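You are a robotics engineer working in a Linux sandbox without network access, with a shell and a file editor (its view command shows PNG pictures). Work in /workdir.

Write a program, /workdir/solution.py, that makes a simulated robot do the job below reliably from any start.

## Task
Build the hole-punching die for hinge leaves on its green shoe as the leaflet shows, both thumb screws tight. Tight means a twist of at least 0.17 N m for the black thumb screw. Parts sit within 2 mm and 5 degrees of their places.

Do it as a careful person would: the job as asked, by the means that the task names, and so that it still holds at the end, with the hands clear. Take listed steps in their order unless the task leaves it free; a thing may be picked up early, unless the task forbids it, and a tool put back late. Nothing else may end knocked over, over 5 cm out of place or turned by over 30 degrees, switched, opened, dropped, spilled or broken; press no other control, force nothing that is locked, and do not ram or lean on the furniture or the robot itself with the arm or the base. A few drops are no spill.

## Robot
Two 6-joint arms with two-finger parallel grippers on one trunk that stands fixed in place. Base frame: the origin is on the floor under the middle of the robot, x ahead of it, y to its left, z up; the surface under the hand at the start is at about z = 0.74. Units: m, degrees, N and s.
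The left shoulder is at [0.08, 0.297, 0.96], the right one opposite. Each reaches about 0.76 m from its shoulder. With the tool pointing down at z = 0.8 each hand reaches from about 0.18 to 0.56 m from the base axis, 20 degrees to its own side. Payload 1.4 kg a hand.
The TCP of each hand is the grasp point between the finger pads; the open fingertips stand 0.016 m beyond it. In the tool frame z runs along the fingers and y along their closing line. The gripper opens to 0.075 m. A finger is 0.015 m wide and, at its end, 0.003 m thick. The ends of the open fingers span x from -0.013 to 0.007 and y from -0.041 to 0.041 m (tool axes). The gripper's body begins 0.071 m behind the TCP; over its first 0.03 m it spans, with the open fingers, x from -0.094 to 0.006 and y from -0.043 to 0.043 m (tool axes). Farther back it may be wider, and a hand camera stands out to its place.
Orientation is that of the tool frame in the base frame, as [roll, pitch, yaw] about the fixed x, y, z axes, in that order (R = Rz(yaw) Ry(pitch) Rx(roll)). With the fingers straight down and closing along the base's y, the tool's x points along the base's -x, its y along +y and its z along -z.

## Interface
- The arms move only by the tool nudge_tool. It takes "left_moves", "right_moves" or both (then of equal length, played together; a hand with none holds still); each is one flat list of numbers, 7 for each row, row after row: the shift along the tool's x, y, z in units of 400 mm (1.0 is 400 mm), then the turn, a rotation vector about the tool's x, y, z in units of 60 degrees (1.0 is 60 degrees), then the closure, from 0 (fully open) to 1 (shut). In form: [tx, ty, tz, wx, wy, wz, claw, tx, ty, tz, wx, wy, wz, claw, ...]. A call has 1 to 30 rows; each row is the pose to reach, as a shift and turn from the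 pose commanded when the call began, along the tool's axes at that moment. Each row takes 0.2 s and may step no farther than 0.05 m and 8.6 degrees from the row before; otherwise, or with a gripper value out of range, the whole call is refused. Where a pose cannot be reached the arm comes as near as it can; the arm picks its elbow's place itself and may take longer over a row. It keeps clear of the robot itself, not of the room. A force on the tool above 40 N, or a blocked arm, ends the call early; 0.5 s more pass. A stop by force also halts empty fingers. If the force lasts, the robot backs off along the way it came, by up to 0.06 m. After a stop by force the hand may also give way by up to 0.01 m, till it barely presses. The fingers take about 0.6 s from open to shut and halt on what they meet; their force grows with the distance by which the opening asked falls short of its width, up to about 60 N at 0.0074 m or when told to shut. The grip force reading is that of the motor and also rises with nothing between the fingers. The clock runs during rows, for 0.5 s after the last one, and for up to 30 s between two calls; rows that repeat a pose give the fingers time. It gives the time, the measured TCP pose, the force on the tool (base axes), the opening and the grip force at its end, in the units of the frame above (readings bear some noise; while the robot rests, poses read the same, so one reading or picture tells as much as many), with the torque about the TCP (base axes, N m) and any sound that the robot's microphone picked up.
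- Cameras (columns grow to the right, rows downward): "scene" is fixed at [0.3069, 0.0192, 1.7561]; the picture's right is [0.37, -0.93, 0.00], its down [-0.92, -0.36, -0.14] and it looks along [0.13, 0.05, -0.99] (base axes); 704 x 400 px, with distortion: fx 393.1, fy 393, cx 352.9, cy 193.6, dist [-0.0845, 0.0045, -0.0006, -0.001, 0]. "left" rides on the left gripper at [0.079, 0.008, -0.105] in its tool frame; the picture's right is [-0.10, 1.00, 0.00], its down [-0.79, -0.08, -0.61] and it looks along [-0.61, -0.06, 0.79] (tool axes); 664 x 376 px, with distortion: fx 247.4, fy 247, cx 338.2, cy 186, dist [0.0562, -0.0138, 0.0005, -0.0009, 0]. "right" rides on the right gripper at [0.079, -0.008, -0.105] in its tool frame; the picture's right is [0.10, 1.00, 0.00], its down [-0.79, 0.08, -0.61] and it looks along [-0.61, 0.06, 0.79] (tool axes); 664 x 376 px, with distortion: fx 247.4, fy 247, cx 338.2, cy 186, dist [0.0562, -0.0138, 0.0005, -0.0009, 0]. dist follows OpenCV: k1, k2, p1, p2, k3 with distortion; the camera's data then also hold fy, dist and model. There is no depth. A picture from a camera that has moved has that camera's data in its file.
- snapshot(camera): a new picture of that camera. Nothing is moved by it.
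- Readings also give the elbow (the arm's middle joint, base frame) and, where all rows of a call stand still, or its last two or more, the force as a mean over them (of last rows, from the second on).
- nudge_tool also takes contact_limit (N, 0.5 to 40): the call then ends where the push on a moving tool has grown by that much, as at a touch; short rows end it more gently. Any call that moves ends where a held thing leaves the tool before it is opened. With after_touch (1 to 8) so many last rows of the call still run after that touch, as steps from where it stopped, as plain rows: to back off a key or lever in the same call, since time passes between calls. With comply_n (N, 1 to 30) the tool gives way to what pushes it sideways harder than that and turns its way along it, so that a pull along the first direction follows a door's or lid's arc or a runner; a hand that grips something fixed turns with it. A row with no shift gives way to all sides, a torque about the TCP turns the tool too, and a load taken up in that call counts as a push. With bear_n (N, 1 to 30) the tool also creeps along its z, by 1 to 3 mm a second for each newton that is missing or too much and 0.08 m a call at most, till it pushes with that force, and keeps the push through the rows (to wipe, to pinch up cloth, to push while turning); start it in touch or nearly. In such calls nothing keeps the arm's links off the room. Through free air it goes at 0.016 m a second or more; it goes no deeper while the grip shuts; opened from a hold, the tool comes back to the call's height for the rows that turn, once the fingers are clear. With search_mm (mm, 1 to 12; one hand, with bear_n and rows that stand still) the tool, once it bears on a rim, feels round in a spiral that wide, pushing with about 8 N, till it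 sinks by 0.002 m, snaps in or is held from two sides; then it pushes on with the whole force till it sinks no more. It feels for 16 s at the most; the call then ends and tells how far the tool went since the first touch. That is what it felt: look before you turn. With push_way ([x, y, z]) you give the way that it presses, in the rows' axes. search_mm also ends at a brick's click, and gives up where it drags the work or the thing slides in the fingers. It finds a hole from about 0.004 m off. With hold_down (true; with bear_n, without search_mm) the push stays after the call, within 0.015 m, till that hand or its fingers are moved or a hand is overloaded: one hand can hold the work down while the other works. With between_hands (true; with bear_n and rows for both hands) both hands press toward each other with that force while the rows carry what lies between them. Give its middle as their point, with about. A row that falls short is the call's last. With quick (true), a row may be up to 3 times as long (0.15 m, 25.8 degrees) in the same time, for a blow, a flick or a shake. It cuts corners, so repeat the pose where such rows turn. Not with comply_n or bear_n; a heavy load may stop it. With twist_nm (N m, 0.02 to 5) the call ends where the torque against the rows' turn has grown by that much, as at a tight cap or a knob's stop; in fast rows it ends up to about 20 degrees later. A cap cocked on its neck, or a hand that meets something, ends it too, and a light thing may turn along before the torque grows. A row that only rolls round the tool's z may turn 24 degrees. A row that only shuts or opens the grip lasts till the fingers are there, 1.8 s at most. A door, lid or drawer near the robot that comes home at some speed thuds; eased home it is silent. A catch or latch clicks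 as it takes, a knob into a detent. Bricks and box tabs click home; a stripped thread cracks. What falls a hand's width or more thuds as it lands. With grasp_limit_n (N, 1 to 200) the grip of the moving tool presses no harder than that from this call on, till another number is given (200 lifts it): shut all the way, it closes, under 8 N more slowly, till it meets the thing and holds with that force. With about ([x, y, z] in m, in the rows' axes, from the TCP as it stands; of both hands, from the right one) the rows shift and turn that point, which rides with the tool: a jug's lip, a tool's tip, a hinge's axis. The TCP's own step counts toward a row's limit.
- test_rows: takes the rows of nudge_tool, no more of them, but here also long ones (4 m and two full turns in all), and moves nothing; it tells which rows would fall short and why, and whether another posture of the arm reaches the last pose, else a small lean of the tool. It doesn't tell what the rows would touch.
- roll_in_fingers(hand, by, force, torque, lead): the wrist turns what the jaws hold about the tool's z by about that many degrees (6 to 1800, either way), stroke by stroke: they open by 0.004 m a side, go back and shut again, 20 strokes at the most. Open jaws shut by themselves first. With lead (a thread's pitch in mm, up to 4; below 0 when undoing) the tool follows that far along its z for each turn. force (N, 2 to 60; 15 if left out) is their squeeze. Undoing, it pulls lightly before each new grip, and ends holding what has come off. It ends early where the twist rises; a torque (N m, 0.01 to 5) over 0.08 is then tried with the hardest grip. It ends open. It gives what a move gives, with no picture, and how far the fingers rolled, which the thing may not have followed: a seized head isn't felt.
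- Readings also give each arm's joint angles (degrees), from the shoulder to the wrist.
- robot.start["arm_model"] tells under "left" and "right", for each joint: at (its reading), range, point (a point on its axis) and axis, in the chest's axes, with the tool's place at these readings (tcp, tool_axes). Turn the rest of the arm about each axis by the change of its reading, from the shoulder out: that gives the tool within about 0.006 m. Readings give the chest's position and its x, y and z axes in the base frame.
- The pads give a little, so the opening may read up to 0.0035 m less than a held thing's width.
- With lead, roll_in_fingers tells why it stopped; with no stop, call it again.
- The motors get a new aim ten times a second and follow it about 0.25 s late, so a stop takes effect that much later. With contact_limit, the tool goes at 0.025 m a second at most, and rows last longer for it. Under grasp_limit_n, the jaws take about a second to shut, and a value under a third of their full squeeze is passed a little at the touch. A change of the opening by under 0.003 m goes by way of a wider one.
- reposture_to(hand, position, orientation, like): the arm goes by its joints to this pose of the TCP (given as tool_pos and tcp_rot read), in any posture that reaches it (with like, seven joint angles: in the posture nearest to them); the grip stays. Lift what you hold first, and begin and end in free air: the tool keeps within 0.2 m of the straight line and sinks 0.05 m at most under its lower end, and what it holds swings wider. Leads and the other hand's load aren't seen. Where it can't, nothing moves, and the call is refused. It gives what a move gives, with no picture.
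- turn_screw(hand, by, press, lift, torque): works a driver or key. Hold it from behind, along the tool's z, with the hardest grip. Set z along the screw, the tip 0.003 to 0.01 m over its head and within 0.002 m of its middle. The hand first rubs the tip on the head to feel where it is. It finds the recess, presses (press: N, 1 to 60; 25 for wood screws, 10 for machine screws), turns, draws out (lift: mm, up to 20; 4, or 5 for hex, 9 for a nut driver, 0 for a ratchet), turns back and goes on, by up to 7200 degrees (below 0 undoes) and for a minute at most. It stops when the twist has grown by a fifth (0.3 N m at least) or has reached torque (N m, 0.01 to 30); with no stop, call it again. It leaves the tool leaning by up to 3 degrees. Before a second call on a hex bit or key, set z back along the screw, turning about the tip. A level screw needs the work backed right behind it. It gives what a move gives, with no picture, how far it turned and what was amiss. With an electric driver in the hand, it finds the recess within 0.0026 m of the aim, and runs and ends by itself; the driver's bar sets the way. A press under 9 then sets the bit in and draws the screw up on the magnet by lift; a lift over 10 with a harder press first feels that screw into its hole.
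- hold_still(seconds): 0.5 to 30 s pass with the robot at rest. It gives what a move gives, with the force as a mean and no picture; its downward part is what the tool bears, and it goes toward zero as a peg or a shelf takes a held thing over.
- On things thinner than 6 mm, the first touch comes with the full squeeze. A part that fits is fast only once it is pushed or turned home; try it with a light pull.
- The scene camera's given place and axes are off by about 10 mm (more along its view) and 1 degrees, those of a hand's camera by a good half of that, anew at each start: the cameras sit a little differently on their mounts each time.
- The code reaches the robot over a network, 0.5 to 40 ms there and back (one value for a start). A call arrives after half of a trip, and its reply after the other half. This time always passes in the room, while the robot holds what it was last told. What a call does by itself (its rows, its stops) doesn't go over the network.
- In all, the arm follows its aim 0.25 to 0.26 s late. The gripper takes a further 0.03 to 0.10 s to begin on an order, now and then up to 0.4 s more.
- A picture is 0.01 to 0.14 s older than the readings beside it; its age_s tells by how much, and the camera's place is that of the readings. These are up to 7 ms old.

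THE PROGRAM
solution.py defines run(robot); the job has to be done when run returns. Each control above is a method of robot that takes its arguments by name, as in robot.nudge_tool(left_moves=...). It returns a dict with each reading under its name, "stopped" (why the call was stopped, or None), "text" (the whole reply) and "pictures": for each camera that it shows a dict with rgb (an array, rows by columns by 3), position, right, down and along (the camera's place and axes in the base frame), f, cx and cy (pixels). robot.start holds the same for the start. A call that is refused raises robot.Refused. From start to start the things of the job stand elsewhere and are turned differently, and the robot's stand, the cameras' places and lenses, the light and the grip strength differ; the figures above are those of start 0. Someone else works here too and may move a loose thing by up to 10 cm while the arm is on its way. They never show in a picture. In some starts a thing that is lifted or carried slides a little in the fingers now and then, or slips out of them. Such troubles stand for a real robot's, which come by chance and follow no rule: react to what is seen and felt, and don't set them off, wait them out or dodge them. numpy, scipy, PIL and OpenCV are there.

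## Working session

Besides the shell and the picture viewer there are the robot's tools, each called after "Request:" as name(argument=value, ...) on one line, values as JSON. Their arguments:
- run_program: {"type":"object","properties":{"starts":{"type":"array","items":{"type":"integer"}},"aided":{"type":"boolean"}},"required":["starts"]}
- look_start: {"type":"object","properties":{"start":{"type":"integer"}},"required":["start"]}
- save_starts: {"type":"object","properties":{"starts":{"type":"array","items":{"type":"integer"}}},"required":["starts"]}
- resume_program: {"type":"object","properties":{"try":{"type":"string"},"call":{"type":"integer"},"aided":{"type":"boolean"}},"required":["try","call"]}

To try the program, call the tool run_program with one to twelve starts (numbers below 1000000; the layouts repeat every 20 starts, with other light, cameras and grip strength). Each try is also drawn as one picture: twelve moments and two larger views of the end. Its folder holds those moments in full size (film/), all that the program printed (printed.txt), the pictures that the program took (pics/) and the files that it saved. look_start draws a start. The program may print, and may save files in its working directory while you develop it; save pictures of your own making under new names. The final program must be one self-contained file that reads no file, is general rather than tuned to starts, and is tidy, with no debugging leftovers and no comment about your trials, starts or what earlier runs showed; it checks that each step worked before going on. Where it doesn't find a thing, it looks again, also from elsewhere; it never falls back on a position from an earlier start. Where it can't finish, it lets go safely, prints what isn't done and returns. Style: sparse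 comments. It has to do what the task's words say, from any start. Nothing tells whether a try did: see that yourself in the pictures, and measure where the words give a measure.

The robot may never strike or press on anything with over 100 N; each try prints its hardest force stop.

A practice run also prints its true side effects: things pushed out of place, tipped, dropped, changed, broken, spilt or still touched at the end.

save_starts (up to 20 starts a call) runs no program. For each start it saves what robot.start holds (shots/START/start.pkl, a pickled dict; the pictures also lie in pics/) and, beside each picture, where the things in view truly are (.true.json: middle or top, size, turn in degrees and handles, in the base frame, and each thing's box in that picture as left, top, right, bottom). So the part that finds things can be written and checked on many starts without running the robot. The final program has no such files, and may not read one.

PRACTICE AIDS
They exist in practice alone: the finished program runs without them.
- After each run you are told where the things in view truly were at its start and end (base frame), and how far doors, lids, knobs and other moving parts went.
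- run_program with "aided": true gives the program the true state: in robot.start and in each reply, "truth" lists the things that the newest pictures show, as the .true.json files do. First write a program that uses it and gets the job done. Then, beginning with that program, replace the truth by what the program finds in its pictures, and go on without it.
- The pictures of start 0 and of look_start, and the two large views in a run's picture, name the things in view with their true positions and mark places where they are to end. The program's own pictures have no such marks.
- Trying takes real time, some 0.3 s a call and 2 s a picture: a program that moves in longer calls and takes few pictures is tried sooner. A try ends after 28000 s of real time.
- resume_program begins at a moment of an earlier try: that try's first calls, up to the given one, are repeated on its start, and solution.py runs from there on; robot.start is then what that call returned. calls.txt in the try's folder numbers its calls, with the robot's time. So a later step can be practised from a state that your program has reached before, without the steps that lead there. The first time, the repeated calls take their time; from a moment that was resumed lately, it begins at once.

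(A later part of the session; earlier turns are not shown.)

Request:
run_program(starts=[172,173,175,176,178,179,180,183,185,186,190,197], aided=false)

```text
start 172: the program ran to its end; ended at 1692 s after 957 calls; force stops 0; side effects: none; picture: runs/037_start172/film.png
truly, at the start (base frame, m): guide pillar middle [0.435, 0.23, 0.794], turned -90.0 degrees; dowel middle [0.435, 0.12, 0.766], turned -90.0 degrees; red die spring middle [0.247, 0.193, 0.763], turned 18.0 degrees; guide pillar middle [0.435, 0.17, 0.794], turned -90.0 degrees; dowel middle [0.435, 0.075, 0.766], turned -90.0 degrees; red die spring middle [0.28, -0.165, 0.763], turned -29.0 degrees; black die plate middle [0.338, -0.388, 0.763], turned -92.0 degrees; gold die bush middle [0.246, -0.256, 0.749], turned -128.0 degrees; hole punch middle [0.47, 0.224, 0.76], turned 157.0 degrees; gold die bush middle [0.306, -0.031, 0.749], turned 10.0 degrees; hole punch middle [0.53, -0.072, 0.76], turned -160.0 degrees; gold die bush middle [0.342, -0.196, 0.749], turned 179.0 degrees; hole punch middle [0.517, -0.024, 0.76], turned 8.0 degrees; silver punch plate middle [0.403, -0.392, 0.763], turned -91.0 degrees; blue top plate middle [0.496, -0.442, 0.764], turned -113.0 degrees; black thumb screw middle [0.21, 0.089, 0.759], turned 114.0 degrees
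truly, at the end (base frame, m): guide pillar middle [0.405, -0.197, 0.791], turned -147.0 degrees; red die spring middle [0.404, -0.198, 0.785], turned -84.0 degrees; guide pillar middle [0.406, -0.053, 0.791], turned -125.0 degrees; dowel middle [0.405, -0.079, 0.763], turned -105.0 degrees; red die spring middle [0.406, -0.054, 0.785], turned -28.0 degrees; black die plate middle [0.405, -0.126, 0.767], turned 90.0 degrees; gold die bush middle [0.404, -0.1, 0.771], turned -88.0 degrees; gold die bush middle [0.404, -0.126, 0.771], turned -12.0 degrees; gold die bush middle [0.404, -0.152, 0.771], turned -107.0 degrees; silver punch plate middle [0.406, -0.125, 0.813], turned 89.0 degrees; blue top plate middle [0.405, -0.125, 0.825], turned -91.0 degrees; black thumb screw middle [0.406, -0.079, 0.832], turned 43.0 degrees; black thumb screw middle [0.405, -0.171, 0.832], turned 16.0 degrees
Setback with the punch plate at 0 mm: stopped in row 6 (right hand): the held thing left the tool; the commanded pose is now the measured one.
Setback with the punch plate at 0 mm: the punch plate is not where it should be.
Setback with the screw at 46 mm: stopped in row 7 (right hand): the held thing left the tool; the commanded pose is now the measured one.
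Setback with the screw at 46 mm: the screw is not where it should be.
Setback with the screw at -46 mm: there is no free way.
Setback with the screw at -46 mm: there is no free way.
Setback with tightening the screw at 46 mm: stopped in row 4 (right hand): the held thing left the tool; the commanded pose is now the measured one.
The die is built and both screws are tight.

start 173: the program ran to its end; ended at 909 s after 554 calls; force stops 0; side effects: none; picture: runs/037_start173/film.png
truly, at the start (base frame, m): guide pillar middle [0.435, 0.38, 0.794], turned -90.0 degrees; dowel middle [0.435, 0.27, 0.766], turned -90.0 degrees; red die spring middle [0.299, 0.13, 0.763], turned -79.0 degrees; guide pillar middle [0.435, 0.32, 0.794], turned -90.0 degrees; dowel middle [0.435, 0.225, 0.766], turned -90.0 degrees; red die spring middle [0.513, 0.145, 0.763], turned -136.0 degrees; black die plate middle [0.316, -0.246, 0.763], turned -89.0 degrees; gold die bush middle [0.61, 0.2, 0.749], turned -109.0 degrees; hole punch middle [0.465, 0.297, 0.76], turned 100.0 degrees; gold die bush middle [0.465, -0.124, 0.749], turned -48.0 degrees; hole punch middle [0.226, 0.144, 0.76], turned 29.0 degrees; gold die bush middle [0.235, -0.21, 0.749], turned -113.0 degrees; hole punch middle [0.348, 0.177, 0.76], turned 112.0 degrees; silver punch plate middle [0.451, -0.252, 0.763], turned -87.0 degrees; blue top plate middle [0.284, -0.064, 0.75], turned 42.0 degrees; black thumb screw middle [0.258, 0.184, 0.759], turned -103.0 degrees
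truly, at the end (base frame, m): guide pillar middle [0.405, -0.046, 0.791], turned -146.0 degrees; dowel middle [0.405, 0.071, 0.763], turned -97.0 degrees; red die spring middle [0.405, 0.097, 0.785], turned -71.0 degrees; guide pillar middle [0.405, 0.098, 0.791], turned -121.0 degrees; dowel middle [0.405, -0.021, 0.763], turned -125.0 degrees; red die spring middle [0.405, -0.047, 0.785], turned -162.0 degrees; black die plate middle [0.405, 0.025, 0.767], turned -90.0 degrees; gold die bush middle [0.405, -0.001, 0.771], turned -130.0 degrees; hole punch middle [0.405, 0.053, 0.806], turned 160.0 degrees; gold die bush middle [0.405, 0.025, 0.771], turned -24.0 degrees; hole punch middle [0.405, 0.0, 0.806], turned -81.0 degrees; gold die bush middle [0.405, 0.051, 0.771], turned 152.0 degrees; hole punch middle [0.405, 0.026, 0.806], turned 96.0 degrees; silver punch plate middle [0.405, 0.026, 0.813], turned -90.0 degrees; blue top plate middle [0.238, -0.031, 0.747], turned 36.0 degrees; black thumb screw middle [0.258, 0.184, 0.759], turned -103.0 degrees
Setback with the top plate at 0 mm: the top plate is not where it should be.
Setback with the top plate at 0 mm: the arm fell short.
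Setback with the top plate at 0 mm: the arm fell short.
Setback with the top plate at 0 mm: the arm fell short.
Setback with the top plate at 0 mm: the arm fell short.
Setback with the top plate at 0 mm: the arm fell short.
Setback with the top plate at 0 mm: the arm fell short.
Setback with the top plate at 0 mm: the arm fell short.
Setback with the top plate at 0 mm: the arm fell short.
Setback with the top plate at 0 mm: the arm fell short.
Stopped: the arm fell short. Not done: the top plate at 0 mm, the screw at 46 mm, the screw at -46 mm, centring the plates.

start 175: the program ran to its end; ended at 1539 s after 888 calls; force stops 0; side effects: none; picture: runs/037_start175/film.png
truly, at the start (base frame, m): guide pillar middle [0.535, 0.28, 0.794], turned -90.0 degrees; dowel middle [0.535, 0.17, 0.766], turned -90.0 degrees; red die spring middle [0.401, -0.063, 0.763], turned -85.0 degrees; guide pillar middle [0.535, 0.22, 0.794], turned -90.0 degrees; dowel middle [0.535, 0.125, 0.766], turned -90.0 degrees; red die spring middle [0.317, 0.233, 0.763], turned 124.0 degrees; black die plate middle [0.42, -0.345, 0.763], turned -90.0 degrees; gold die bush middle [0.575, 0.079, 0.749], turned 103.0 degrees; hole punch middle [0.431, 0.032, 0.76], turned 11.0 degrees; gold die bush middle [0.617, -0.041, 0.749], turned 15.0 degrees; hole punch middle [0.337, 0.154, 0.76], turned 43.0 degrees; gold die bush middle [0.34, -0.023, 0.749], turned -54.0 degrees; hole punch middle [0.374, -0.108, 0.76], turned 136.0 degrees; silver punch plate middle [0.509, -0.347, 0.763], turned -93.0 degrees; blue top plate middle [0.579, -0.307, 0.765], turned 91.0 degrees; black thumb screw middle [0.637, 0.323, 0.759], turned -123.0 degrees
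truly, at the end (base frame, m): guide pillar middle [0.505, -0.003, 0.791], turned -125.0 degrees; dowel middle [0.505, -0.029, 0.763], turned -124.0 degrees; red die spring middle [0.505, -0.003, 0.785], turned -102.0 degrees; guide pillar middle [0.505, -0.147, 0.791], turned -125.0 degrees; dowel middle [0.505, -0.121, 0.763], turned -124.0 degrees; red die spring middle [0.505, -0.147, 0.785], turned 72.0 degrees; black die plate middle [0.505, -0.075, 0.767], turned 90.0 degrees; gold die bush middle [0.505, -0.049, 0.771], turned 73.0 degrees; gold die bush middle [0.505, -0.101, 0.771], turned 63.0 degrees; gold die bush middle [0.505, -0.075, 0.771], turned -74.0 degrees; silver punch plate middle [0.505, -0.075, 0.813], turned 90.0 degrees; blue top plate middle [0.505, -0.075, 0.825], turned -90.0 degrees; black thumb screw middle [0.505, -0.121, 0.832], turned 169.0 degrees; black thumb screw middle [0.506, -0.029, 0.832], turned 82.0 degrees
The die is built and both screws are tight.

start 176: the program ran to its end; ended at 654 s after 426 calls; force stops 0; side effects: none; picture: runs/037_start176/film.png
truly, at the start (base frame, m): guide pillar middle [0.485, 0.28, 0.794], turned -90.0 degrees; dowel middle [0.485, 0.17, 0.766], turned -90.0 degrees; red die spring middle [0.582, -0.129, 0.763], turned 179.0 degrees; guide pillar middle [0.485, 0.22, 0.794], turned -90.0 degrees; dowel middle [0.485, 0.125, 0.766], turned -90.0 degrees; red die spring middle [0.435, 0.091, 0.763], turned -59.0 degrees; black die plate middle [0.37, -0.345, 0.763], turned -90.0 degrees; gold die bush middle [0.559, -0.038, 0.749], turned 12.0 degrees; hole punch middle [0.246, 0.195, 0.76], turned -102.0 degrees; gold die bush middle [0.347, -0.131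, 0.749], turned -30.0 degrees; hole punch middle [0.5, -0.085, 0.765], turned -80.0 degrees; gold die bush middle [0.278, -0.329, 0.749], turned 12.0 degrees; hole punch middle [0.259, 0.073, 0.76], turned 46.0 degrees; silver punch plate middle [0.445, -0.345, 0.763], turned -90.0 degrees; blue top plate middle [0.506, -0.281, 0.763], turned 92.0 degrees; black thumb screw middle [0.557, 0.041, 0.759], turned -160.0 degrees
truly, at the end (base frame, m): guide pillar middle [0.455, -0.147, 0.791], turned -130.0 degrees; dowel middle [0.455, -0.121, 0.763], turned -124.0 degrees; red die spring middle [0.455, -0.004, 0.785], turned -175.0 degrees; guide pillar middle [0.455, -0.003, 0.791], turned -121.0 degrees; dowel middle [0.455, -0.029, 0.763], turned -107.0 degrees; red die spring middle [0.455, -0.147, 0.785], turned -109.0 degrees; black die plate middle [0.454, -0.076, 0.767], turned 90.0 degrees; gold die bush middle [0.454, -0.102, 0.771], turned 34.0 degrees; gold die bush middle [0.454, -0.076, 0.771], turned -51.0 degrees; hole punch middle [0.454, -0.075, 0.806], turned -68.0 degrees; gold die bush middle [0.454, -0.05, 0.771], turned 104.0 degrees; hole punch middle [0.454, -0.049, 0.806], turned 93.0 degrees; silver punch plate middle [0.454, -0.075, 0.813], turned 90.0 degrees; blue top plate middle [0.506, -0.281, 0.763], turned 92.0 degrees; black thumb screw middle [0.557, 0.041, 0.759], turned -160.0 degrees; black thumb screw middle [0.544, 0.182, 0.759], turned -5.0 degrees
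Setback with the punch at -26 mm: the arm fell short.
Setback with the punch at -26 mm: it found no way there; nothing moved.
Setback with the punch at -26 mm: it found no way there; nothing moved.
Setback with the punch at -26 mm: it found no way there; nothing moved.
Setback with the punch at -26 mm: it found no way there; nothing moved.
Setback with the punch at -26 mm: it found no way there; nothing moved.
Setback with the punch at -26 mm: it found no way there; nothing moved.
Setback with the punch at -26 mm: it found no way there; nothing moved.
Setback with the punch at -26 mm: it found no way there; nothing moved.
Setback with the punch at -26 mm: it found no way there; nothing moved.
Stopped: it found no way there; nothing moved. Not done: the punch at -26 mm, the top plate at 0 mm, the screw at 46 mm, the screw at -46 mm, centring the plates.

start 178: the program ran to its end; ended at 1873 s after 1058 calls; force stops 0; side effects: none; picture: runs/037_start178/film.png
truly, at the start (base frame, m): guide pillar middle [0.435, 0.33, 0.794], turned -90.0 degrees; dowel middle [0.435, 0.22, 0.766], turned -90.0 degrees; red die spring middle [0.298, 0.011, 0.763], turned 164.0 degrees; guide pillar middle [0.435, 0.27, 0.794], turned -90.0 degrees; dowel middle [0.435, 0.175, 0.766], turned -90.0 degrees; red die spring middle [0.546, -0.011, 0.763], turned -128.0 degrees; black die plate middle [0.314, -0.296, 0.763], turned -89.0 degrees; gold die bush middle [0.509, 0.06, 0.749], turned -19.0 degrees; hole punch middle [0.433, 0.124, 0.745], turned -180.0 degrees; gold die bush middle [0.522, 0.135, 0.749], turned -98.0 degrees; hole punch middle [0.395, 0.377, 0.76], turned 43.0 degrees; gold die bush middle [0.307, 0.109, 0.749], turned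 101.0 degrees; hole punch middle [0.349, 0.125, 0.76], turned -106.0 degrees; silver punch plate middle [0.384, -0.29, 0.763], turned -92.0 degrees; blue top plate middle [0.553, -0.351, 0.753], turned -132.0 degrees; black thumb screw middle [0.261, 0.097, 0.759], turned -145.0 degrees
truly, at the end (base frame, m): guide pillar middle [0.405, -0.097, 0.791], turned -141.0 degrees; dowel middle [0.405, -0.071, 0.763], turned -141.0 degrees; red die spring middle [0.406, 0.047, 0.785], turned 178.0 degrees; guide pillar middle [0.406, 0.047, 0.791], turned -125.0 degrees; dowel middle [0.405, 0.021, 0.763], turned -108.0 degrees; red die spring middle [0.404, -0.097, 0.785], turned -158.0 degrees; black die plate middle [0.404, -0.025, 0.767], turned -90.0 degrees; gold die bush middle [0.404, -0.051, 0.771], turned -36.0 degrees; gold die bush middle [0.404, 0.001, 0.771], turned 155.0 degrees; gold die bush middle [0.404, -0.025, 0.771], turned 45.0 degrees; silver punch plate middle [0.405, -0.024, 0.813], turned -91.0 degrees; blue top plate middle [0.405, -0.024, 0.825], turned -91.0 degrees; black thumb screw middle [0.405, -0.07, 0.832], turned 155.0 degrees; black thumb screw middle [0.406, 0.022, 0.832], turned -1.0 degrees
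Setback with the punch at 26 mm: the punch does not go in.
Setback with the punch at -26 mm: there is no free way.
The die is built and both screws are tight.

start 179: the program ran to its end; ended at 1909 s after 1075 calls; force stops 0; side effects: none; picture: runs/037_start179/film.png
truly, at the start (base frame, m): guide pillar middle [0.485, 0.43, 0.794], turned -90.0 degrees; dowel middle [0.485, 0.32, 0.766], turned -90.0 degrees; red die spring middle [0.344, 0.365, 0.763], turned 84.0 degrees; guide pillar middle [0.485, 0.37, 0.794], turned -90.0 degrees; dowel middle [0.485, 0.275, 0.766], turned -90.0 degrees; red die spring middle [0.556, 0.148, 0.763], turned 4.0 degrees; black die plate middle [0.378, -0.2, 0.763], turned -85.0 degrees; gold die bush middle [0.539, 0.201, 0.749], turned 148.0 degrees; hole punch middle [0.415, 0.245, 0.76], turned 25.0 degrees; hole punch middle [0.584, 0.311, 0.76], turned -59.0 degrees; gold die bush middle [0.519, -0.044, 0.749], turned 91.0 degrees; hole punch middle [0.29, 0.103, 0.76], turned 79.0 degrees; silver punch plate middle [0.45, -0.191, 0.763], turned -89.0 degrees; blue top plate middle [0.566, -0.184, 0.766], turned 87.0 degrees; black thumb screw middle [0.283, 0.244, 0.759], turned -170.0 degrees; black thumb screw middle [0.293, 0.19, 0.759], turned 94.0 degrees
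truly, at the end (base frame, m): guide pillar middle [0.455, 0.147, 0.791], turned -124.0 degrees; dowel middle [0.455, 0.029, 0.763], turned -125.0 degrees; red die spring middle [0.456, 0.147, 0.785], turned 45.0 degrees; guide pillar middle [0.455, 0.003, 0.791], turned -140.0 degrees; red die spring middle [0.454, 0.003, 0.785], turned -22.0 degrees; black die plate middle [0.454, 0.074, 0.767], turned -90.0 degrees; gold die bush middle [0.454, 0.075, 0.771], turned 84.0 degrees; gold die bush middle [0.454, 0.048, 0.771], turned -144.0 degrees; silver punch plate middle [0.455, 0.075, 0.813], turned -91.0 degrees; blue top plate middle [0.455, 0.075, 0.825], turned -91.0 degrees; black thumb screw middle [0.455, 0.029, 0.832], turned 152.0 degrees; black thumb screw middle [0.456, 0.121, 0.832], turned 81.0 degrees
The die is built and both screws are tight.

start 180: the program ran to its end; ended at 1531 s after 903 calls; force stops 0; side effects: none; picture: runs/037_start180/film.png
truly, at the start (base frame, m): guide pillar middle [0.535, 0.38, 0.794], turned -90.0 degrees; dowel middle [0.535, 0.27, 0.766], turned -90.0 degrees; red die spring middle [0.327, 0.079, 0.763], turned 47.0 degrees; guide pillar middle [0.535, 0.32, 0.794], turned -90.0 degrees; dowel middle [0.535, 0.225, 0.766], turned -90.0 degrees; red die spring middle [0.594, 0.182, 0.763], turned 21.0 degrees; black die plate middle [0.416, -0.271, 0.763], turned -92.0 degrees; gold die bush middle [0.325, 0.253, 0.749], turned 68.0 degrees; hole punch middle [0.37, 0.261, 0.76], turned 102.0 degrees; gold die bush middle [0.605, 0.024, 0.749], turned 16.0 degrees; hole punch middle [0.449, 0.025, 0.76], turned -137.0 degrees; gold die bush middle [0.666, 0.104, 0.749],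 turned -34.0 degrees; hole punch middle [0.375, 0.057, 0.76], turned 165.0 degrees; silver punch plate middle [0.485, -0.246, 0.763], turned -86.0 degrees; blue top plate middle [0.57, -0.114, 0.754], turned -99.0 degrees; black thumb screw middle [0.338, 0.311, 0.759], turned 18.0 degrees
truly, at the end (base frame, m): guide pillar middle [0.504, -0.047, 0.791], turned -146.0 degrees; dowel middle [0.505, 0.071, 0.763], turned -118.0 degrees; red die spring middle [0.505, 0.097, 0.785], turned 61.0 degrees; guide pillar middle [0.506, 0.097, 0.791], turned -120.0 degrees; dowel middle [0.505, -0.021, 0.763], turned -117.0 degrees; red die spring middle [0.504, -0.047, 0.785], turned -9.0 degrees; black die plate middle [0.505, 0.025, 0.767], turned -90.0 degrees; gold die bush middle [0.505, 0.025, 0.771], turned 47.0 degrees; gold die bush middle [0.505, 0.051, 0.771], turned -19.0 degrees; gold die bush middle [0.505, -0.001, 0.771], turned -83.0 degrees; silver punch plate middle [0.505, 0.026, 0.813], turned -91.0 degrees; blue top plate middle [0.504, 0.026, 0.825], turned -91.0 degrees; black thumb screw middle [0.504, -0.02, 0.832], turned -41.0 degrees; black thumb screw middle [0.506, 0.072, 0.832], turned 42.0 degrees
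The die is built and both screws are tight.

start 183: the program ran to its end; ended at 1566 s after 897 calls; force stops 0; side effects: none; picture: runs/037_start183/film.png
truly, at the start (base frame, m): guide pillar middle [0.535, 0.23, 0.794], turned -90.0 degrees; dowel middle [0.535, 0.12, 0.766], turned -90.0 degrees; red die spring middle [0.386, 0.051, 0.763], turned -68.0 degrees; guide pillar middle [0.535, 0.17, 0.794], turned -90.0 degrees; dowel middle [0.535, 0.075, 0.766], turned -90.0 degrees; red die spring middle [0.317, 0.137, 0.763], turned -59.0 degrees; black die plate middle [0.424, -0.389, 0.763], turned -93.0 degrees; gold die bush middle [0.527, 0.03, 0.749], turned 103.0 degrees; hole punch middle [0.63, 0.049, 0.76], turned -40.0 degrees; gold die bush middle [0.652, -0.307, 0.749], turned -11.0 degrees; hole punch middle [0.368, -0.034, 0.76], turned 81.0 degrees; gold die bush middle [0.416, -0.244, 0.749], turned -27.0 degrees; hole punch middle [0.369, 0.209, 0.76], turned 62.0 degrees; silver punch plate middle [0.492, -0.389, 0.763], turned -85.0 degrees; blue top plate middle [0.627, -0.472, 0.754], turned 19.0 degrees; black thumb screw middle [0.384, -0.075, 0.759], turned -36.0 degrees
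truly, at the end (base frame, m): guide pillar middle [0.504, -0.197, 0.791], turned -125.0 degrees; dowel middle [0.505, -0.171, 0.763], turned -124.0 degrees; red die spring middle [0.505, -0.053, 0.785], turned -85.0 degrees; guide pillar middle [0.505, -0.053, 0.791], turned -125.0 degrees; dowel middle [0.505, -0.079, 0.763], turned -103.0 degrees; red die spring middle [0.504, -0.197, 0.785], turned -104.0 degrees; black die plate middle [0.504, -0.125, 0.767], turned 90.0 degrees; gold die bush middle [0.504, -0.151, 0.771], turned 92.0 degrees; gold die bush middle [0.505, -0.099, 0.771], turned 23.0 degrees; gold die bush middle [0.504, -0.125, 0.771], turned -19.0 degrees; silver punch plate middle [0.504, -0.124, 0.813], turned 89.0 degrees; blue top plate middle [0.504, -0.125, 0.825], turned 89.0 degrees; black thumb screw middle [0.505, -0.078, 0.832], turned -76.0 degrees; black thumb screw middle [0.504, -0.17, 0.832], turned -83.0 degrees
The die is built and both screws are tight.

start 185: the program ran to its end; ended at 1749 s after 1030 calls; force stops 0; side effects: none; picture: runs/037_start185/film.png
truly, at the start (base frame, m): guide pillar middle [0.435, 0.28, 0.794], turned -90.0 degrees; dowel middle [0.435, 0.17, 0.766], turned -90.0 degrees; red die spring middle [0.499, 0.148, 0.763], turned 155.0 degrees; guide pillar middle [0.435, 0.22, 0.794], turned -90.0 degrees; dowel middle [0.435, 0.125, 0.766], turned -90.0 degrees; red die spring middle [0.209, 0.048, 0.763], turned 14.0 degrees; black die plate middle [0.354, -0.352, 0.763], turned -81.0 degrees; gold die bush middle [0.241, -0.124, 0.749], turned 70.0 degrees; hole punch middle [0.496, 0.208, 0.76], turned 21.0 degrees; gold die bush middle [0.244, -0.034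, 0.749], turned -177.0 degrees; hole punch middle [0.297, 0.157, 0.76], turned 59.0 degrees; gold die bush middle [0.453, 0.093, 0.749], turned -48.0 degrees; hole punch middle [0.21, 0.105, 0.76], turned 62.0 degrees; silver punch plate middle [0.448, -0.337, 0.763], turned -87.0 degrees; blue top plate middle [0.292, -0.155, 0.747], turned -81.0 degrees; black thumb screw middle [0.624, 0.248, 0.759], turned 84.0 degrees
truly, at the end (base frame, m): guide pillar middle [0.405, -0.003, 0.791], turned -125.0 degrees; dowel middle [0.405, -0.121, 0.763], turned -126.0 degrees; red die spring middle [0.406, -0.002, 0.785], turned 130.0 degrees; guide pillar middle [0.405, -0.147, 0.791], turned -129.0 degrees; dowel middle [0.405, -0.029, 0.763], turned -103.0 degrees; red die spring middle [0.405, -0.147, 0.785], turned 59.0 degrees; black die plate middle [0.404, -0.075, 0.767], turned 90.0 degrees; gold die bush middle [0.404, -0.049, 0.771], turned 116.0 degrees; gold die bush middle [0.404, -0.075, 0.771], turned 160.0 degrees; gold die bush middle [0.404, -0.101, 0.771], turned -43.0 degrees; silver punch plate middle [0.405, -0.074, 0.813], turned 89.0 degrees; blue top plate middle [0.405, -0.074, 0.825], turned -91.0 degrees; black thumb screw middle [0.405, -0.12, 0.832], turned 14.0 degrees; black thumb screw middle [0.406, -0.028, 0.832], turned -76.0 degrees; door leaf middle [0.6, 0.65, 0.798], turned 90.0 degrees
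Setback with the dowel at -46 mm: the dowel does not go in.
Setback with tightening the screw at -46 mm: stopped in row 9 (right hand): the held thing left the tool; the commanded pose is now the measured one.
The die is built and both screws are tight.

start 186: the program ran to its end; ended at 1629 s after 957 calls; force stops 0; side effects: none; picture: runs/037_start186/film.png
truly, at the start (base frame, m): guide pillar middle [0.435, 0.23, 0.794], turned -90.0 degrees; dowel middle [0.435, 0.12, 0.766], turned -90.0 degrees; red die spring middle [0.243, 0.178, 0.763], turned -78.0 degrees; guide pillar middle [0.435, 0.17, 0.794], turned -90.0 degrees; dowel middle [0.435, 0.075, 0.766], turned -90.0 degrees; red die spring middle [0.532, -0.045, 0.763], turned 110.0 degrees; black die plate middle [0.322, -0.397, 0.763], turned -91.0 degrees; gold die bush middle [0.31, -0.181, 0.749], turned -56.0 degrees; hole punch middle [0.224, -0.058, 0.76], turned 107.0 degrees; gold die bush middle [0.272, 0.089, 0.749], turned 135.0 degrees; hole punch middle [0.328, -0.133, 0.76], turned 15.0 degrees; gold die bush middle [0.276, -0.144, 0.749], turned -112.0 degrees; hole punch middle [0.279, -0.012, 0.76], turned 104.0 degrees; silver punch plate middle [0.389, -0.386, 0.763], turned -89.0 degrees; blue top plate middle [0.492, -0.294, 0.758], turned -121.0 degrees; black thumb screw middle [0.237, 0.007, 0.759], turned -121.0 degrees
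truly, at the end (base frame, m): guide pillar middle [0.404, -0.197, 0.791], turned -138.0 degrees; dowel middle [0.405, -0.171, 0.763], turned -123.0 degrees; red die spring middle [0.404, -0.198, 0.785], turned -27.0 degrees; guide pillar middle [0.405, -0.053, 0.791], turned -125.0 degrees; dowel middle [0.405, -0.079, 0.763], turned -103.0 degrees; red die spring middle [0.406, -0.054, 0.785], turned 116.0 degrees; black die plate middle [0.405, -0.124, 0.767], turned 90.0 degrees; gold die bush middle [0.404, -0.125, 0.771], turned -49.0 degrees; gold die bush middle [0.404, -0.151, 0.771], turned 139.0 degrees; gold die bush middle [0.405, -0.099, 0.771], turned -66.0 degrees; silver punch plate middle [0.404, -0.125, 0.813], turned 89.0 degrees; blue top plate middle [0.404, -0.125, 0.825], turned -91.0 degrees; black thumb screw middle [0.405, -0.079, 0.832], turned -159.0 degrees; black thumb screw middle [0.404, -0.171, 0.832], turned 6.0 degrees; door leaf middle [0.6, 0.6, 0.798], turned 90.0 degrees
Setback with the bush at 0 mm: the bush is not where it should be.
Setback with tightening the screw at 46 mm: stopped in row 9 (right hand): the held thing left the tool; the commanded pose is now the measured one.
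Setback with tightening the screw at 46 mm: stopped in row 9 (right hand): the held thing left the tool; the commanded pose is now the measured one.
The die is built and both screws are tight.

start 190: the program ran to its end; ended at 1835 s after 1019 calls; force stops 0; side effects: none; picture: runs/037_start190/film.png
truly, at the start (base frame, m): guide pillar middle [0.535, 0.28, 0.794], turned -90.0 degrees; dowel middle [0.535, 0.17, 0.766], turned -90.0 degrees; red die spring middle [0.572, 0.173, 0.763], turned 124.0 degrees; guide pillar middle [0.535, 0.22, 0.794], turned -90.0 degrees; dowel middle [0.535, 0.125, 0.766], turned -90.0 degrees; red die spring middle [0.624, 0.053, 0.763], turned 158.0 degrees; black die plate middle [0.416, -0.345, 0.763], turned -89.0 degrees; gold die bush middle [0.281, -0.212, 0.749], turned -157.0 degrees; hole punch middle [0.367, 0.024, 0.76], turned 139.0 degrees; gold die bush middle [0.334, -0.299, 0.749], turned 57.0 degrees; hole punch middle [0.596, 0.113, 0.76], turned -179.0 degrees; gold die bush middle [0.385, -0.096, 0.749], turned -116.0 degrees; hole punch middle [0.672, 0.154, 0.76], turned 144.0 degrees; silver punch plate middle [0.5, -0.34, 0.763], turned -92.0 degrees; blue top plate middle [0.333, -0.199, 0.747], turned -87.0 degrees; black thumb screw middle [0.362, -0.017, 0.759], turned -33.0 degrees
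truly, at the end (base frame, m): guide pillar middle [0.505, -0.147, 0.791], turned -135.0 degrees; dowel middle [0.505, -0.121, 0.763], turned -124.0 degrees; red die spring middle [0.505, -0.003, 0.785], turned 100.0 degrees; guide pillar middle [0.505, -0.003, 0.791], turned -121.0 degrees; dowel middle [0.505, -0.029, 0.763], turned -101.0 degrees; red die spring middle [0.505, -0.147, 0.785], turned 109.0 degrees; black die plate middle [0.504, -0.076, 0.767], turned -90.0 degrees; gold die bush middle [0.504, -0.05, 0.771], turned -122.0 degrees; hole punch middle [0.505, -0.075, 0.806], turned 115.0 degrees; gold die bush middle [0.505, -0.102, 0.771], turned -147.0 degrees; hole punch middle [0.505, -0.049, 0.806], turned 155.0 degrees; gold die bush middle [0.504, -0.076, 0.771], turned -120.0 degrees; hole punch middle [0.505, -0.101, 0.806], turned 110.0 degrees; silver punch plate middle [0.505, -0.075, 0.813], turned -90.0 degrees; blue top plate middle [0.508, -0.068, 0.845], turned 93.0 degrees; black thumb screw middle [0.362, -0.017, 0.759], turned -33.0 degrees
Setback with the top plate at 0 mm: the top plate does not go in.
Setback with the top plate at 0 mm: stopped in row 7 (right hand): the held thing left the tool; the commanded pose is now the measured one.
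Setback with the top plate at 0 mm: the top plate is not where it should be.
Setback with the top plate at 0 mm: it is not to be seen.
Setback with the top plate at 0 mm: it is not to be seen.
Setback with the top plate at 0 mm: it is not to be seen.
Stopped: it is not to be seen. Not done: the top plate at 0 mm, the screw at 46 mm, the screw at -46 mm, centring the plates.

start 197: the program ran to its end; ended at 1679 s after 960 calls; force stops 0; side effects: none; picture: runs/037_start197/film.png
truly, at the start (base frame, m): guide pillar middle [0.535, 0.43, 0.794], turned -90.0 degrees; dowel middle [0.535, 0.32, 0.766], turned -90.0 degrees; red die spring middle [0.363, 0.091, 0.763], turned -158.0 degrees; guide pillar middle [0.535, 0.37, 0.794], turned -90.0 degrees; dowel middle [0.535, 0.275, 0.766], turned -90.0 degrees; red die spring middle [0.364, 0.272, 0.763], turned -26.0 degrees; black die plate middle [0.44, -0.169, 0.763], turned -91.0 degrees; gold die bush middle [0.351, 0.035, 0.749], turned -174.0 degrees; hole punch middle [0.634, 0.251, 0.76], turned 140.0 degrees; gold die bush middle [0.428, 0.008, 0.749], turned 1.0 degrees; hole punch middle [0.738, 0.294, 0.76], turned 108.0 degrees; gold die bush middle [0.335, -0.16, 0.749], turned -176.0 degrees; hole punch middle [0.632, 0.363, 0.76], turned 151.0 degrees; silver punch plate middle [0.514, -0.186, 0.763], turned -90.0 degrees; blue top plate middle [0.628, -0.183, 0.753], turned 87.0 degrees; black thumb screw middle [0.37, 0.178, 0.759], turned 10.0 degrees
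truly, at the end (base frame, m): guide pillar middle [0.506, 0.147, 0.791], turned -125.0 degrees; dowel middle [0.505, 0.121, 0.763], turned -124.0 degrees; red die spring middle [0.504, 0.003, 0.785], turned -153.0 degrees; guide pillar middle [0.505, 0.003, 0.791], turned -137.0 degrees; dowel middle [0.505, 0.029, 0.763], turned -125.0 degrees; red die spring middle [0.506, 0.147, 0.785], turned -46.0 degrees; black die plate middle [0.504, 0.075, 0.767], turned -90.0 degrees; gold die bush middle [0.505, 0.075, 0.771], turned -162.0 degrees; gold die bush middle [0.505, 0.101, 0.771], turned -20.0 degrees; gold die bush middle [0.504, 0.049, 0.771], turned -155.0 degrees; silver punch plate middle [0.505, 0.075, 0.813], turned -91.0 degrees; blue top plate middle [0.505, 0.075, 0.825], turned 89.0 degrees; black thumb screw middle [0.505, 0.029, 0.832], turned -22.0 degrees; black thumb screw middle [0.506, 0.121, 0.832], turned -60.0 degrees
Setback with the top plate at 0 mm: the top plate is not where it should be.
The die is built and both screws are tight.
```

```bash
cd /workdir; for s in 173 176; do echo == $s; tail -75 runs/037_start$s/calls.txt | awk '{printf "%s:%.1f:%s ", $1,$2-p,substr($4,1,4); if (NF>4) printf "[%s %s %s] ",$5,$6,$7; p=$2} END{print ""}'; ls runs/037_start$s/pics | grep png | sort -n | tail -24 | tr '\n' ' '; echo; done; echo == 190;  awk '$1>560 && $1<760 {printf "%s:%.1f:%s ", $1,$2-p,substr($4,1,4)} {p=$2} END{print ""}' runs/037_start190/calls.txt
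```

```text
== 173
480:761.3:snap 481:0.1:test 482:4.8:nudg 483:6.6:nudg 484:0.7:nudg 485:0.1:snap 486:0.0:test 487:6.7:nudg 488:1.3:nudg 489:0.1:snap 490:1.7:test 491:5.0:nudg 492:5.8:nudg 493:0.1:snap 494:2.8:nudg 495:1.9:nudg 496:0.7:repo 497:0.1:test 498:2.8:nudg 499:0.0:snap 500:2.8:nudg 501:0.6:test 502:1.5:nudg 503:0.7:repo 504:5.6:nudg 505:5.0:nudg 506:0.0:snap 507:1.3:nudg 508:0.5:test 509:1.2:nudg 510:0.8:repo 511:4.8:nudg 512:5.7:nudg 513:0.1:snap 514:2.8:nudg 515:1.9:nudg 516:0.7:repo 517:0.0:test 518:2.9:nudg 519:0.0:snap 520:2.8:nudg 521:1.9:nudg 522:0.8:repo 523:0.0:test 524:0.0:test 525:5.5:nudg 526:4.9:nudg 527:0.0:snap 528:2.6:nudg 529:1.9:nudg 530:0.7:repo 531:0.1:test 532:0.0:test 533:0.1:test 534:4.6:nudg 535:5.8:nudg 536:0.0:snap 537:2.8:nudg 538:1.8:nudg 539:0.8:repo 540:0.0:test 541:2.8:nudg 542:0.0:snap 543:2.9:nudg 544:0.4:test 545:1.4:nudg 546:0.8:repo 547:5.6:nudg 548:4.7:nudg 549:0.1:snap 550:3.0:nudg 551:2.1:nudg 552:1.4:nudg 553:0.8:repo 554:4.5:nudg 
489_right.png 492_left.png 494_left.png 497_left.png 503_left.png 504_right.png 511_left.png 512_right.png 515_left.png 516_right.png 521_right.png 524_right.png 528_left.png 534_right.png 538_right.png 542_left.png 548_left.png 556_right.png 563_left.png 569_left.png 578_right.png 587_left.png 593_left.png 600_right.png 
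== 176
343:531.5:snap 344:3.2:nudg 345:3.2:nudg 346:3.3:nudg 347:3.2:nudg 348:3.3:nudg 349:1.6:nudg 350:0.0:snap 351:0.1:snap 352:2.2:nudg 353:1.5:nudg 354:1.1:nudg 355:0.1:snap 356:0.0:snap 357:1.3:nudg 358:1.5:nudg 359:0.1:snap 360:0.0:snap 361:1.2:test 362:5.0:nudg 363:0.0:snap 364:3.6:nudg 365:0.1:snap 366:1.4:nudg 367:2.1:nudg 368:0.1:snap 369:0.1:test 370:3.6:nudg 371:0.1:test 372:5.0:nudg 373:0.0:snap 374:0.1:snap 375:3.0:nudg 376:1.6:nudg 377:1.9:nudg 378:1.5:nudg 379:1.2:nudg 380:0.0:snap 381:0.1:snap 382:1.2:nudg 383:1.5:nudg 384:0.1:snap 385:0.0:snap 386:0.8:test 387:6.5:nudg 388:3.9:nudg 389:0.1:snap 390:3.1:nudg 391:0.1:snap 392:1.3:nudg 393:2.2:nudg 394:0.0:snap 395:0.2:test 396:4.9:nudg 397:0.1:test 398:5.5:nudg 399:0.1:snap 400:0.0:snap 401:3.0:nudg 402:1.6:nudg 403:1.9:nudg 404:1.5:nudg 405:1.2:nudg 406:0.0:snap 407:0.1:snap 408:1.0:nudg 409:1.5:nudg 410:0.1:snap 411:0.0:snap 412:0.5:test 413:3.6:nudg 414:8.8:nudg 415:0.7:repo 416:6.6:nudg 417:1.6:nudg 
393_right.png 394_left.png 398_right.png 399_left.png 402_right.png 403_left.png 407_right.png 409_right.png 412_right.png 417_right.png 418_left.png 424_right.png 425_left.png 428_right.png 429_left.png 434_right.png 436_right.png 439_right.png 444_right.png 445_left.png 451_right.png 452_left.png 456_right.png 457_left.png 
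== 190
561:3.4:nudg 562:1.5:nudg 563:1.6:nudg 564:1.5:nudg 565:1.6:nudg 566:1.5:nudg 567:1.2:nudg 568:1.7:nudg 569:0.1:snap 570:0.0:snap 571:3.2:nudg 572:1.6:nudg 573:1.6:nudg 574:1.5:nudg 575:1.5:nudg 576:1.2:nudg 577:1.8:nudg 578:0.0:snap 579:0.0:snap 580:3.5:nudg 581:3.1:nudg 582:3.2:nudg 583:1.5:nudg 584:1.6:nudg 585:1.5:nudg 586:1.6:nudg 587:1.1:nudg 588:1.8:nudg 589:0.0:snap 590:0.1:snap 591:3.2:nudg 592:3.2:nudg 593:3.3:nudg 594:3.4:nudg 595:1.5:nudg 596:1.6:nudg 597:1.5:nudg 598:1.6:nudg 599:1.1:nudg 600:1.8:nudg 601:0.0:snap 602:0.1:snap 603:3.2:nudg 604:3.2:nudg 605:3.1:nudg 606:1.6:nudg 607:1.5:nudg 608:1.6:nudg 609:1.5:nudg 610:1.2:nudg 611:1.7:nudg 612:0.1:snap 613:0.0:snap 614:3.3:nudg 615:3.1:nudg 616:3.4:nudg 617:3.3:nudg 618:3.2:nudg 619:1.5:nudg 620:1.6:nudg 621:1.6:nudg 622:1.5:nudg 623:1.1:nudg 624:1.8:nudg 625:0.1:snap 626:0.0:snap 627:1.5:nudg 628:0.0:test 629:2.6:nudg 630:0.2:test 631:2.5:nudg 632:0.1:snap 633:0.0:snap 634:3.2:nudg 635:3.2:nudg 636:1.6:nudg 637:1.5:nudg 638:1.6:nudg 639:1.5:nudg 640:1.7:nudg 641:1.2:nudg 642:1.8:nudg 643:0.0:snap 644:0.1:snap 645:3.2:nudg 646:3.1:nudg 647:3.4:nudg 648:1.8:nudg 649:0.9:test 650:0.8:repo 651:5.2:nudg 652:6.2:nudg 653:0.0:snap 654:0.1:test 655:4.4:nudg 656:6.3:nudg 657:0.1:snap 658:0.0:test 659:6.0:nudg 660:6.0:nudg 661:0.0:snap 662:1.1:test 663:6.0:nudg 664:0.0:snap 665:0.1:test 666:5.6:nudg 667:3.7:nudg 668:0.1:snap 669:0.0:test 670:5.6:nudg 671:5.6:nudg 672:0.0:snap 673:1.1:test 674:5.6:nudg 675:5.6:nudg 676:0.0:snap 677:0.0:test 678:5.0:nudg 679:6.0:nudg 680:0.0:snap 681:0.1:test 682:5.6:nudg 683:6.3:nudg 684:0.1:snap 685:0.9:test 686:4.7:nudg 687:0.1:snap 688:0.0:test 689:5.2:nudg 690:6.0:nudg 691:0.0:snap 692:0.1:test 693:5.6:nudg 694:6.0:nudg 695:0.0:snap 696:0.1:test 697:6.4:nudg 698:0.1:snap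 699:1.1:test 700:4.8:nudg 701:6.0:nudg 702:0.0:snap 703:0.1:test 704:5.4:nudg 705:6.0:nudg 706:0.0:snap 707:0.5:test 708:5.6:nudg 709:6.0:nudg 710:0.0:snap 711:0.0:test 712:5.6:nudg 713:5.6:nudg 714:0.0:snap 715:0.8:test 716:4.2:nudg 717:0.0:snap 718:0.1:test 719:5.4:nudg 720:0.0:snap 721:0.5:test 722:5.5:nudg 723:0.1:snap 724:0.0:test 725:4.1:nudg 726:0.0:snap 727:0.6:test 728:6.6:nudg 729:1.2:nudg 730:0.0:snap 731:0.1:test 732:6.6:nudg 733:0.7:nudg 734:6.6:nudg 735:1.1:nudg 736:0.1:snap 737:0.7:test 738:4.0:nudg 739:0.0:snap 740:0.1:test 741:6.6:nudg 742:0.8:nudg 743:5.3:nudg 744:0.1:snap 745:0.4:test 746:6.6:nudg 747:0.7:nudg 748:0.1:snap 749:0.0:test 750:6.5:nudg 751:6.5:nudg 752:3.6:nudg 753:0.0:snap 754:0.4:test 755:6.2:nudg 756:0.0:snap 757:0.1:test 758:4.5:nudg 759:0.1:snap 
```

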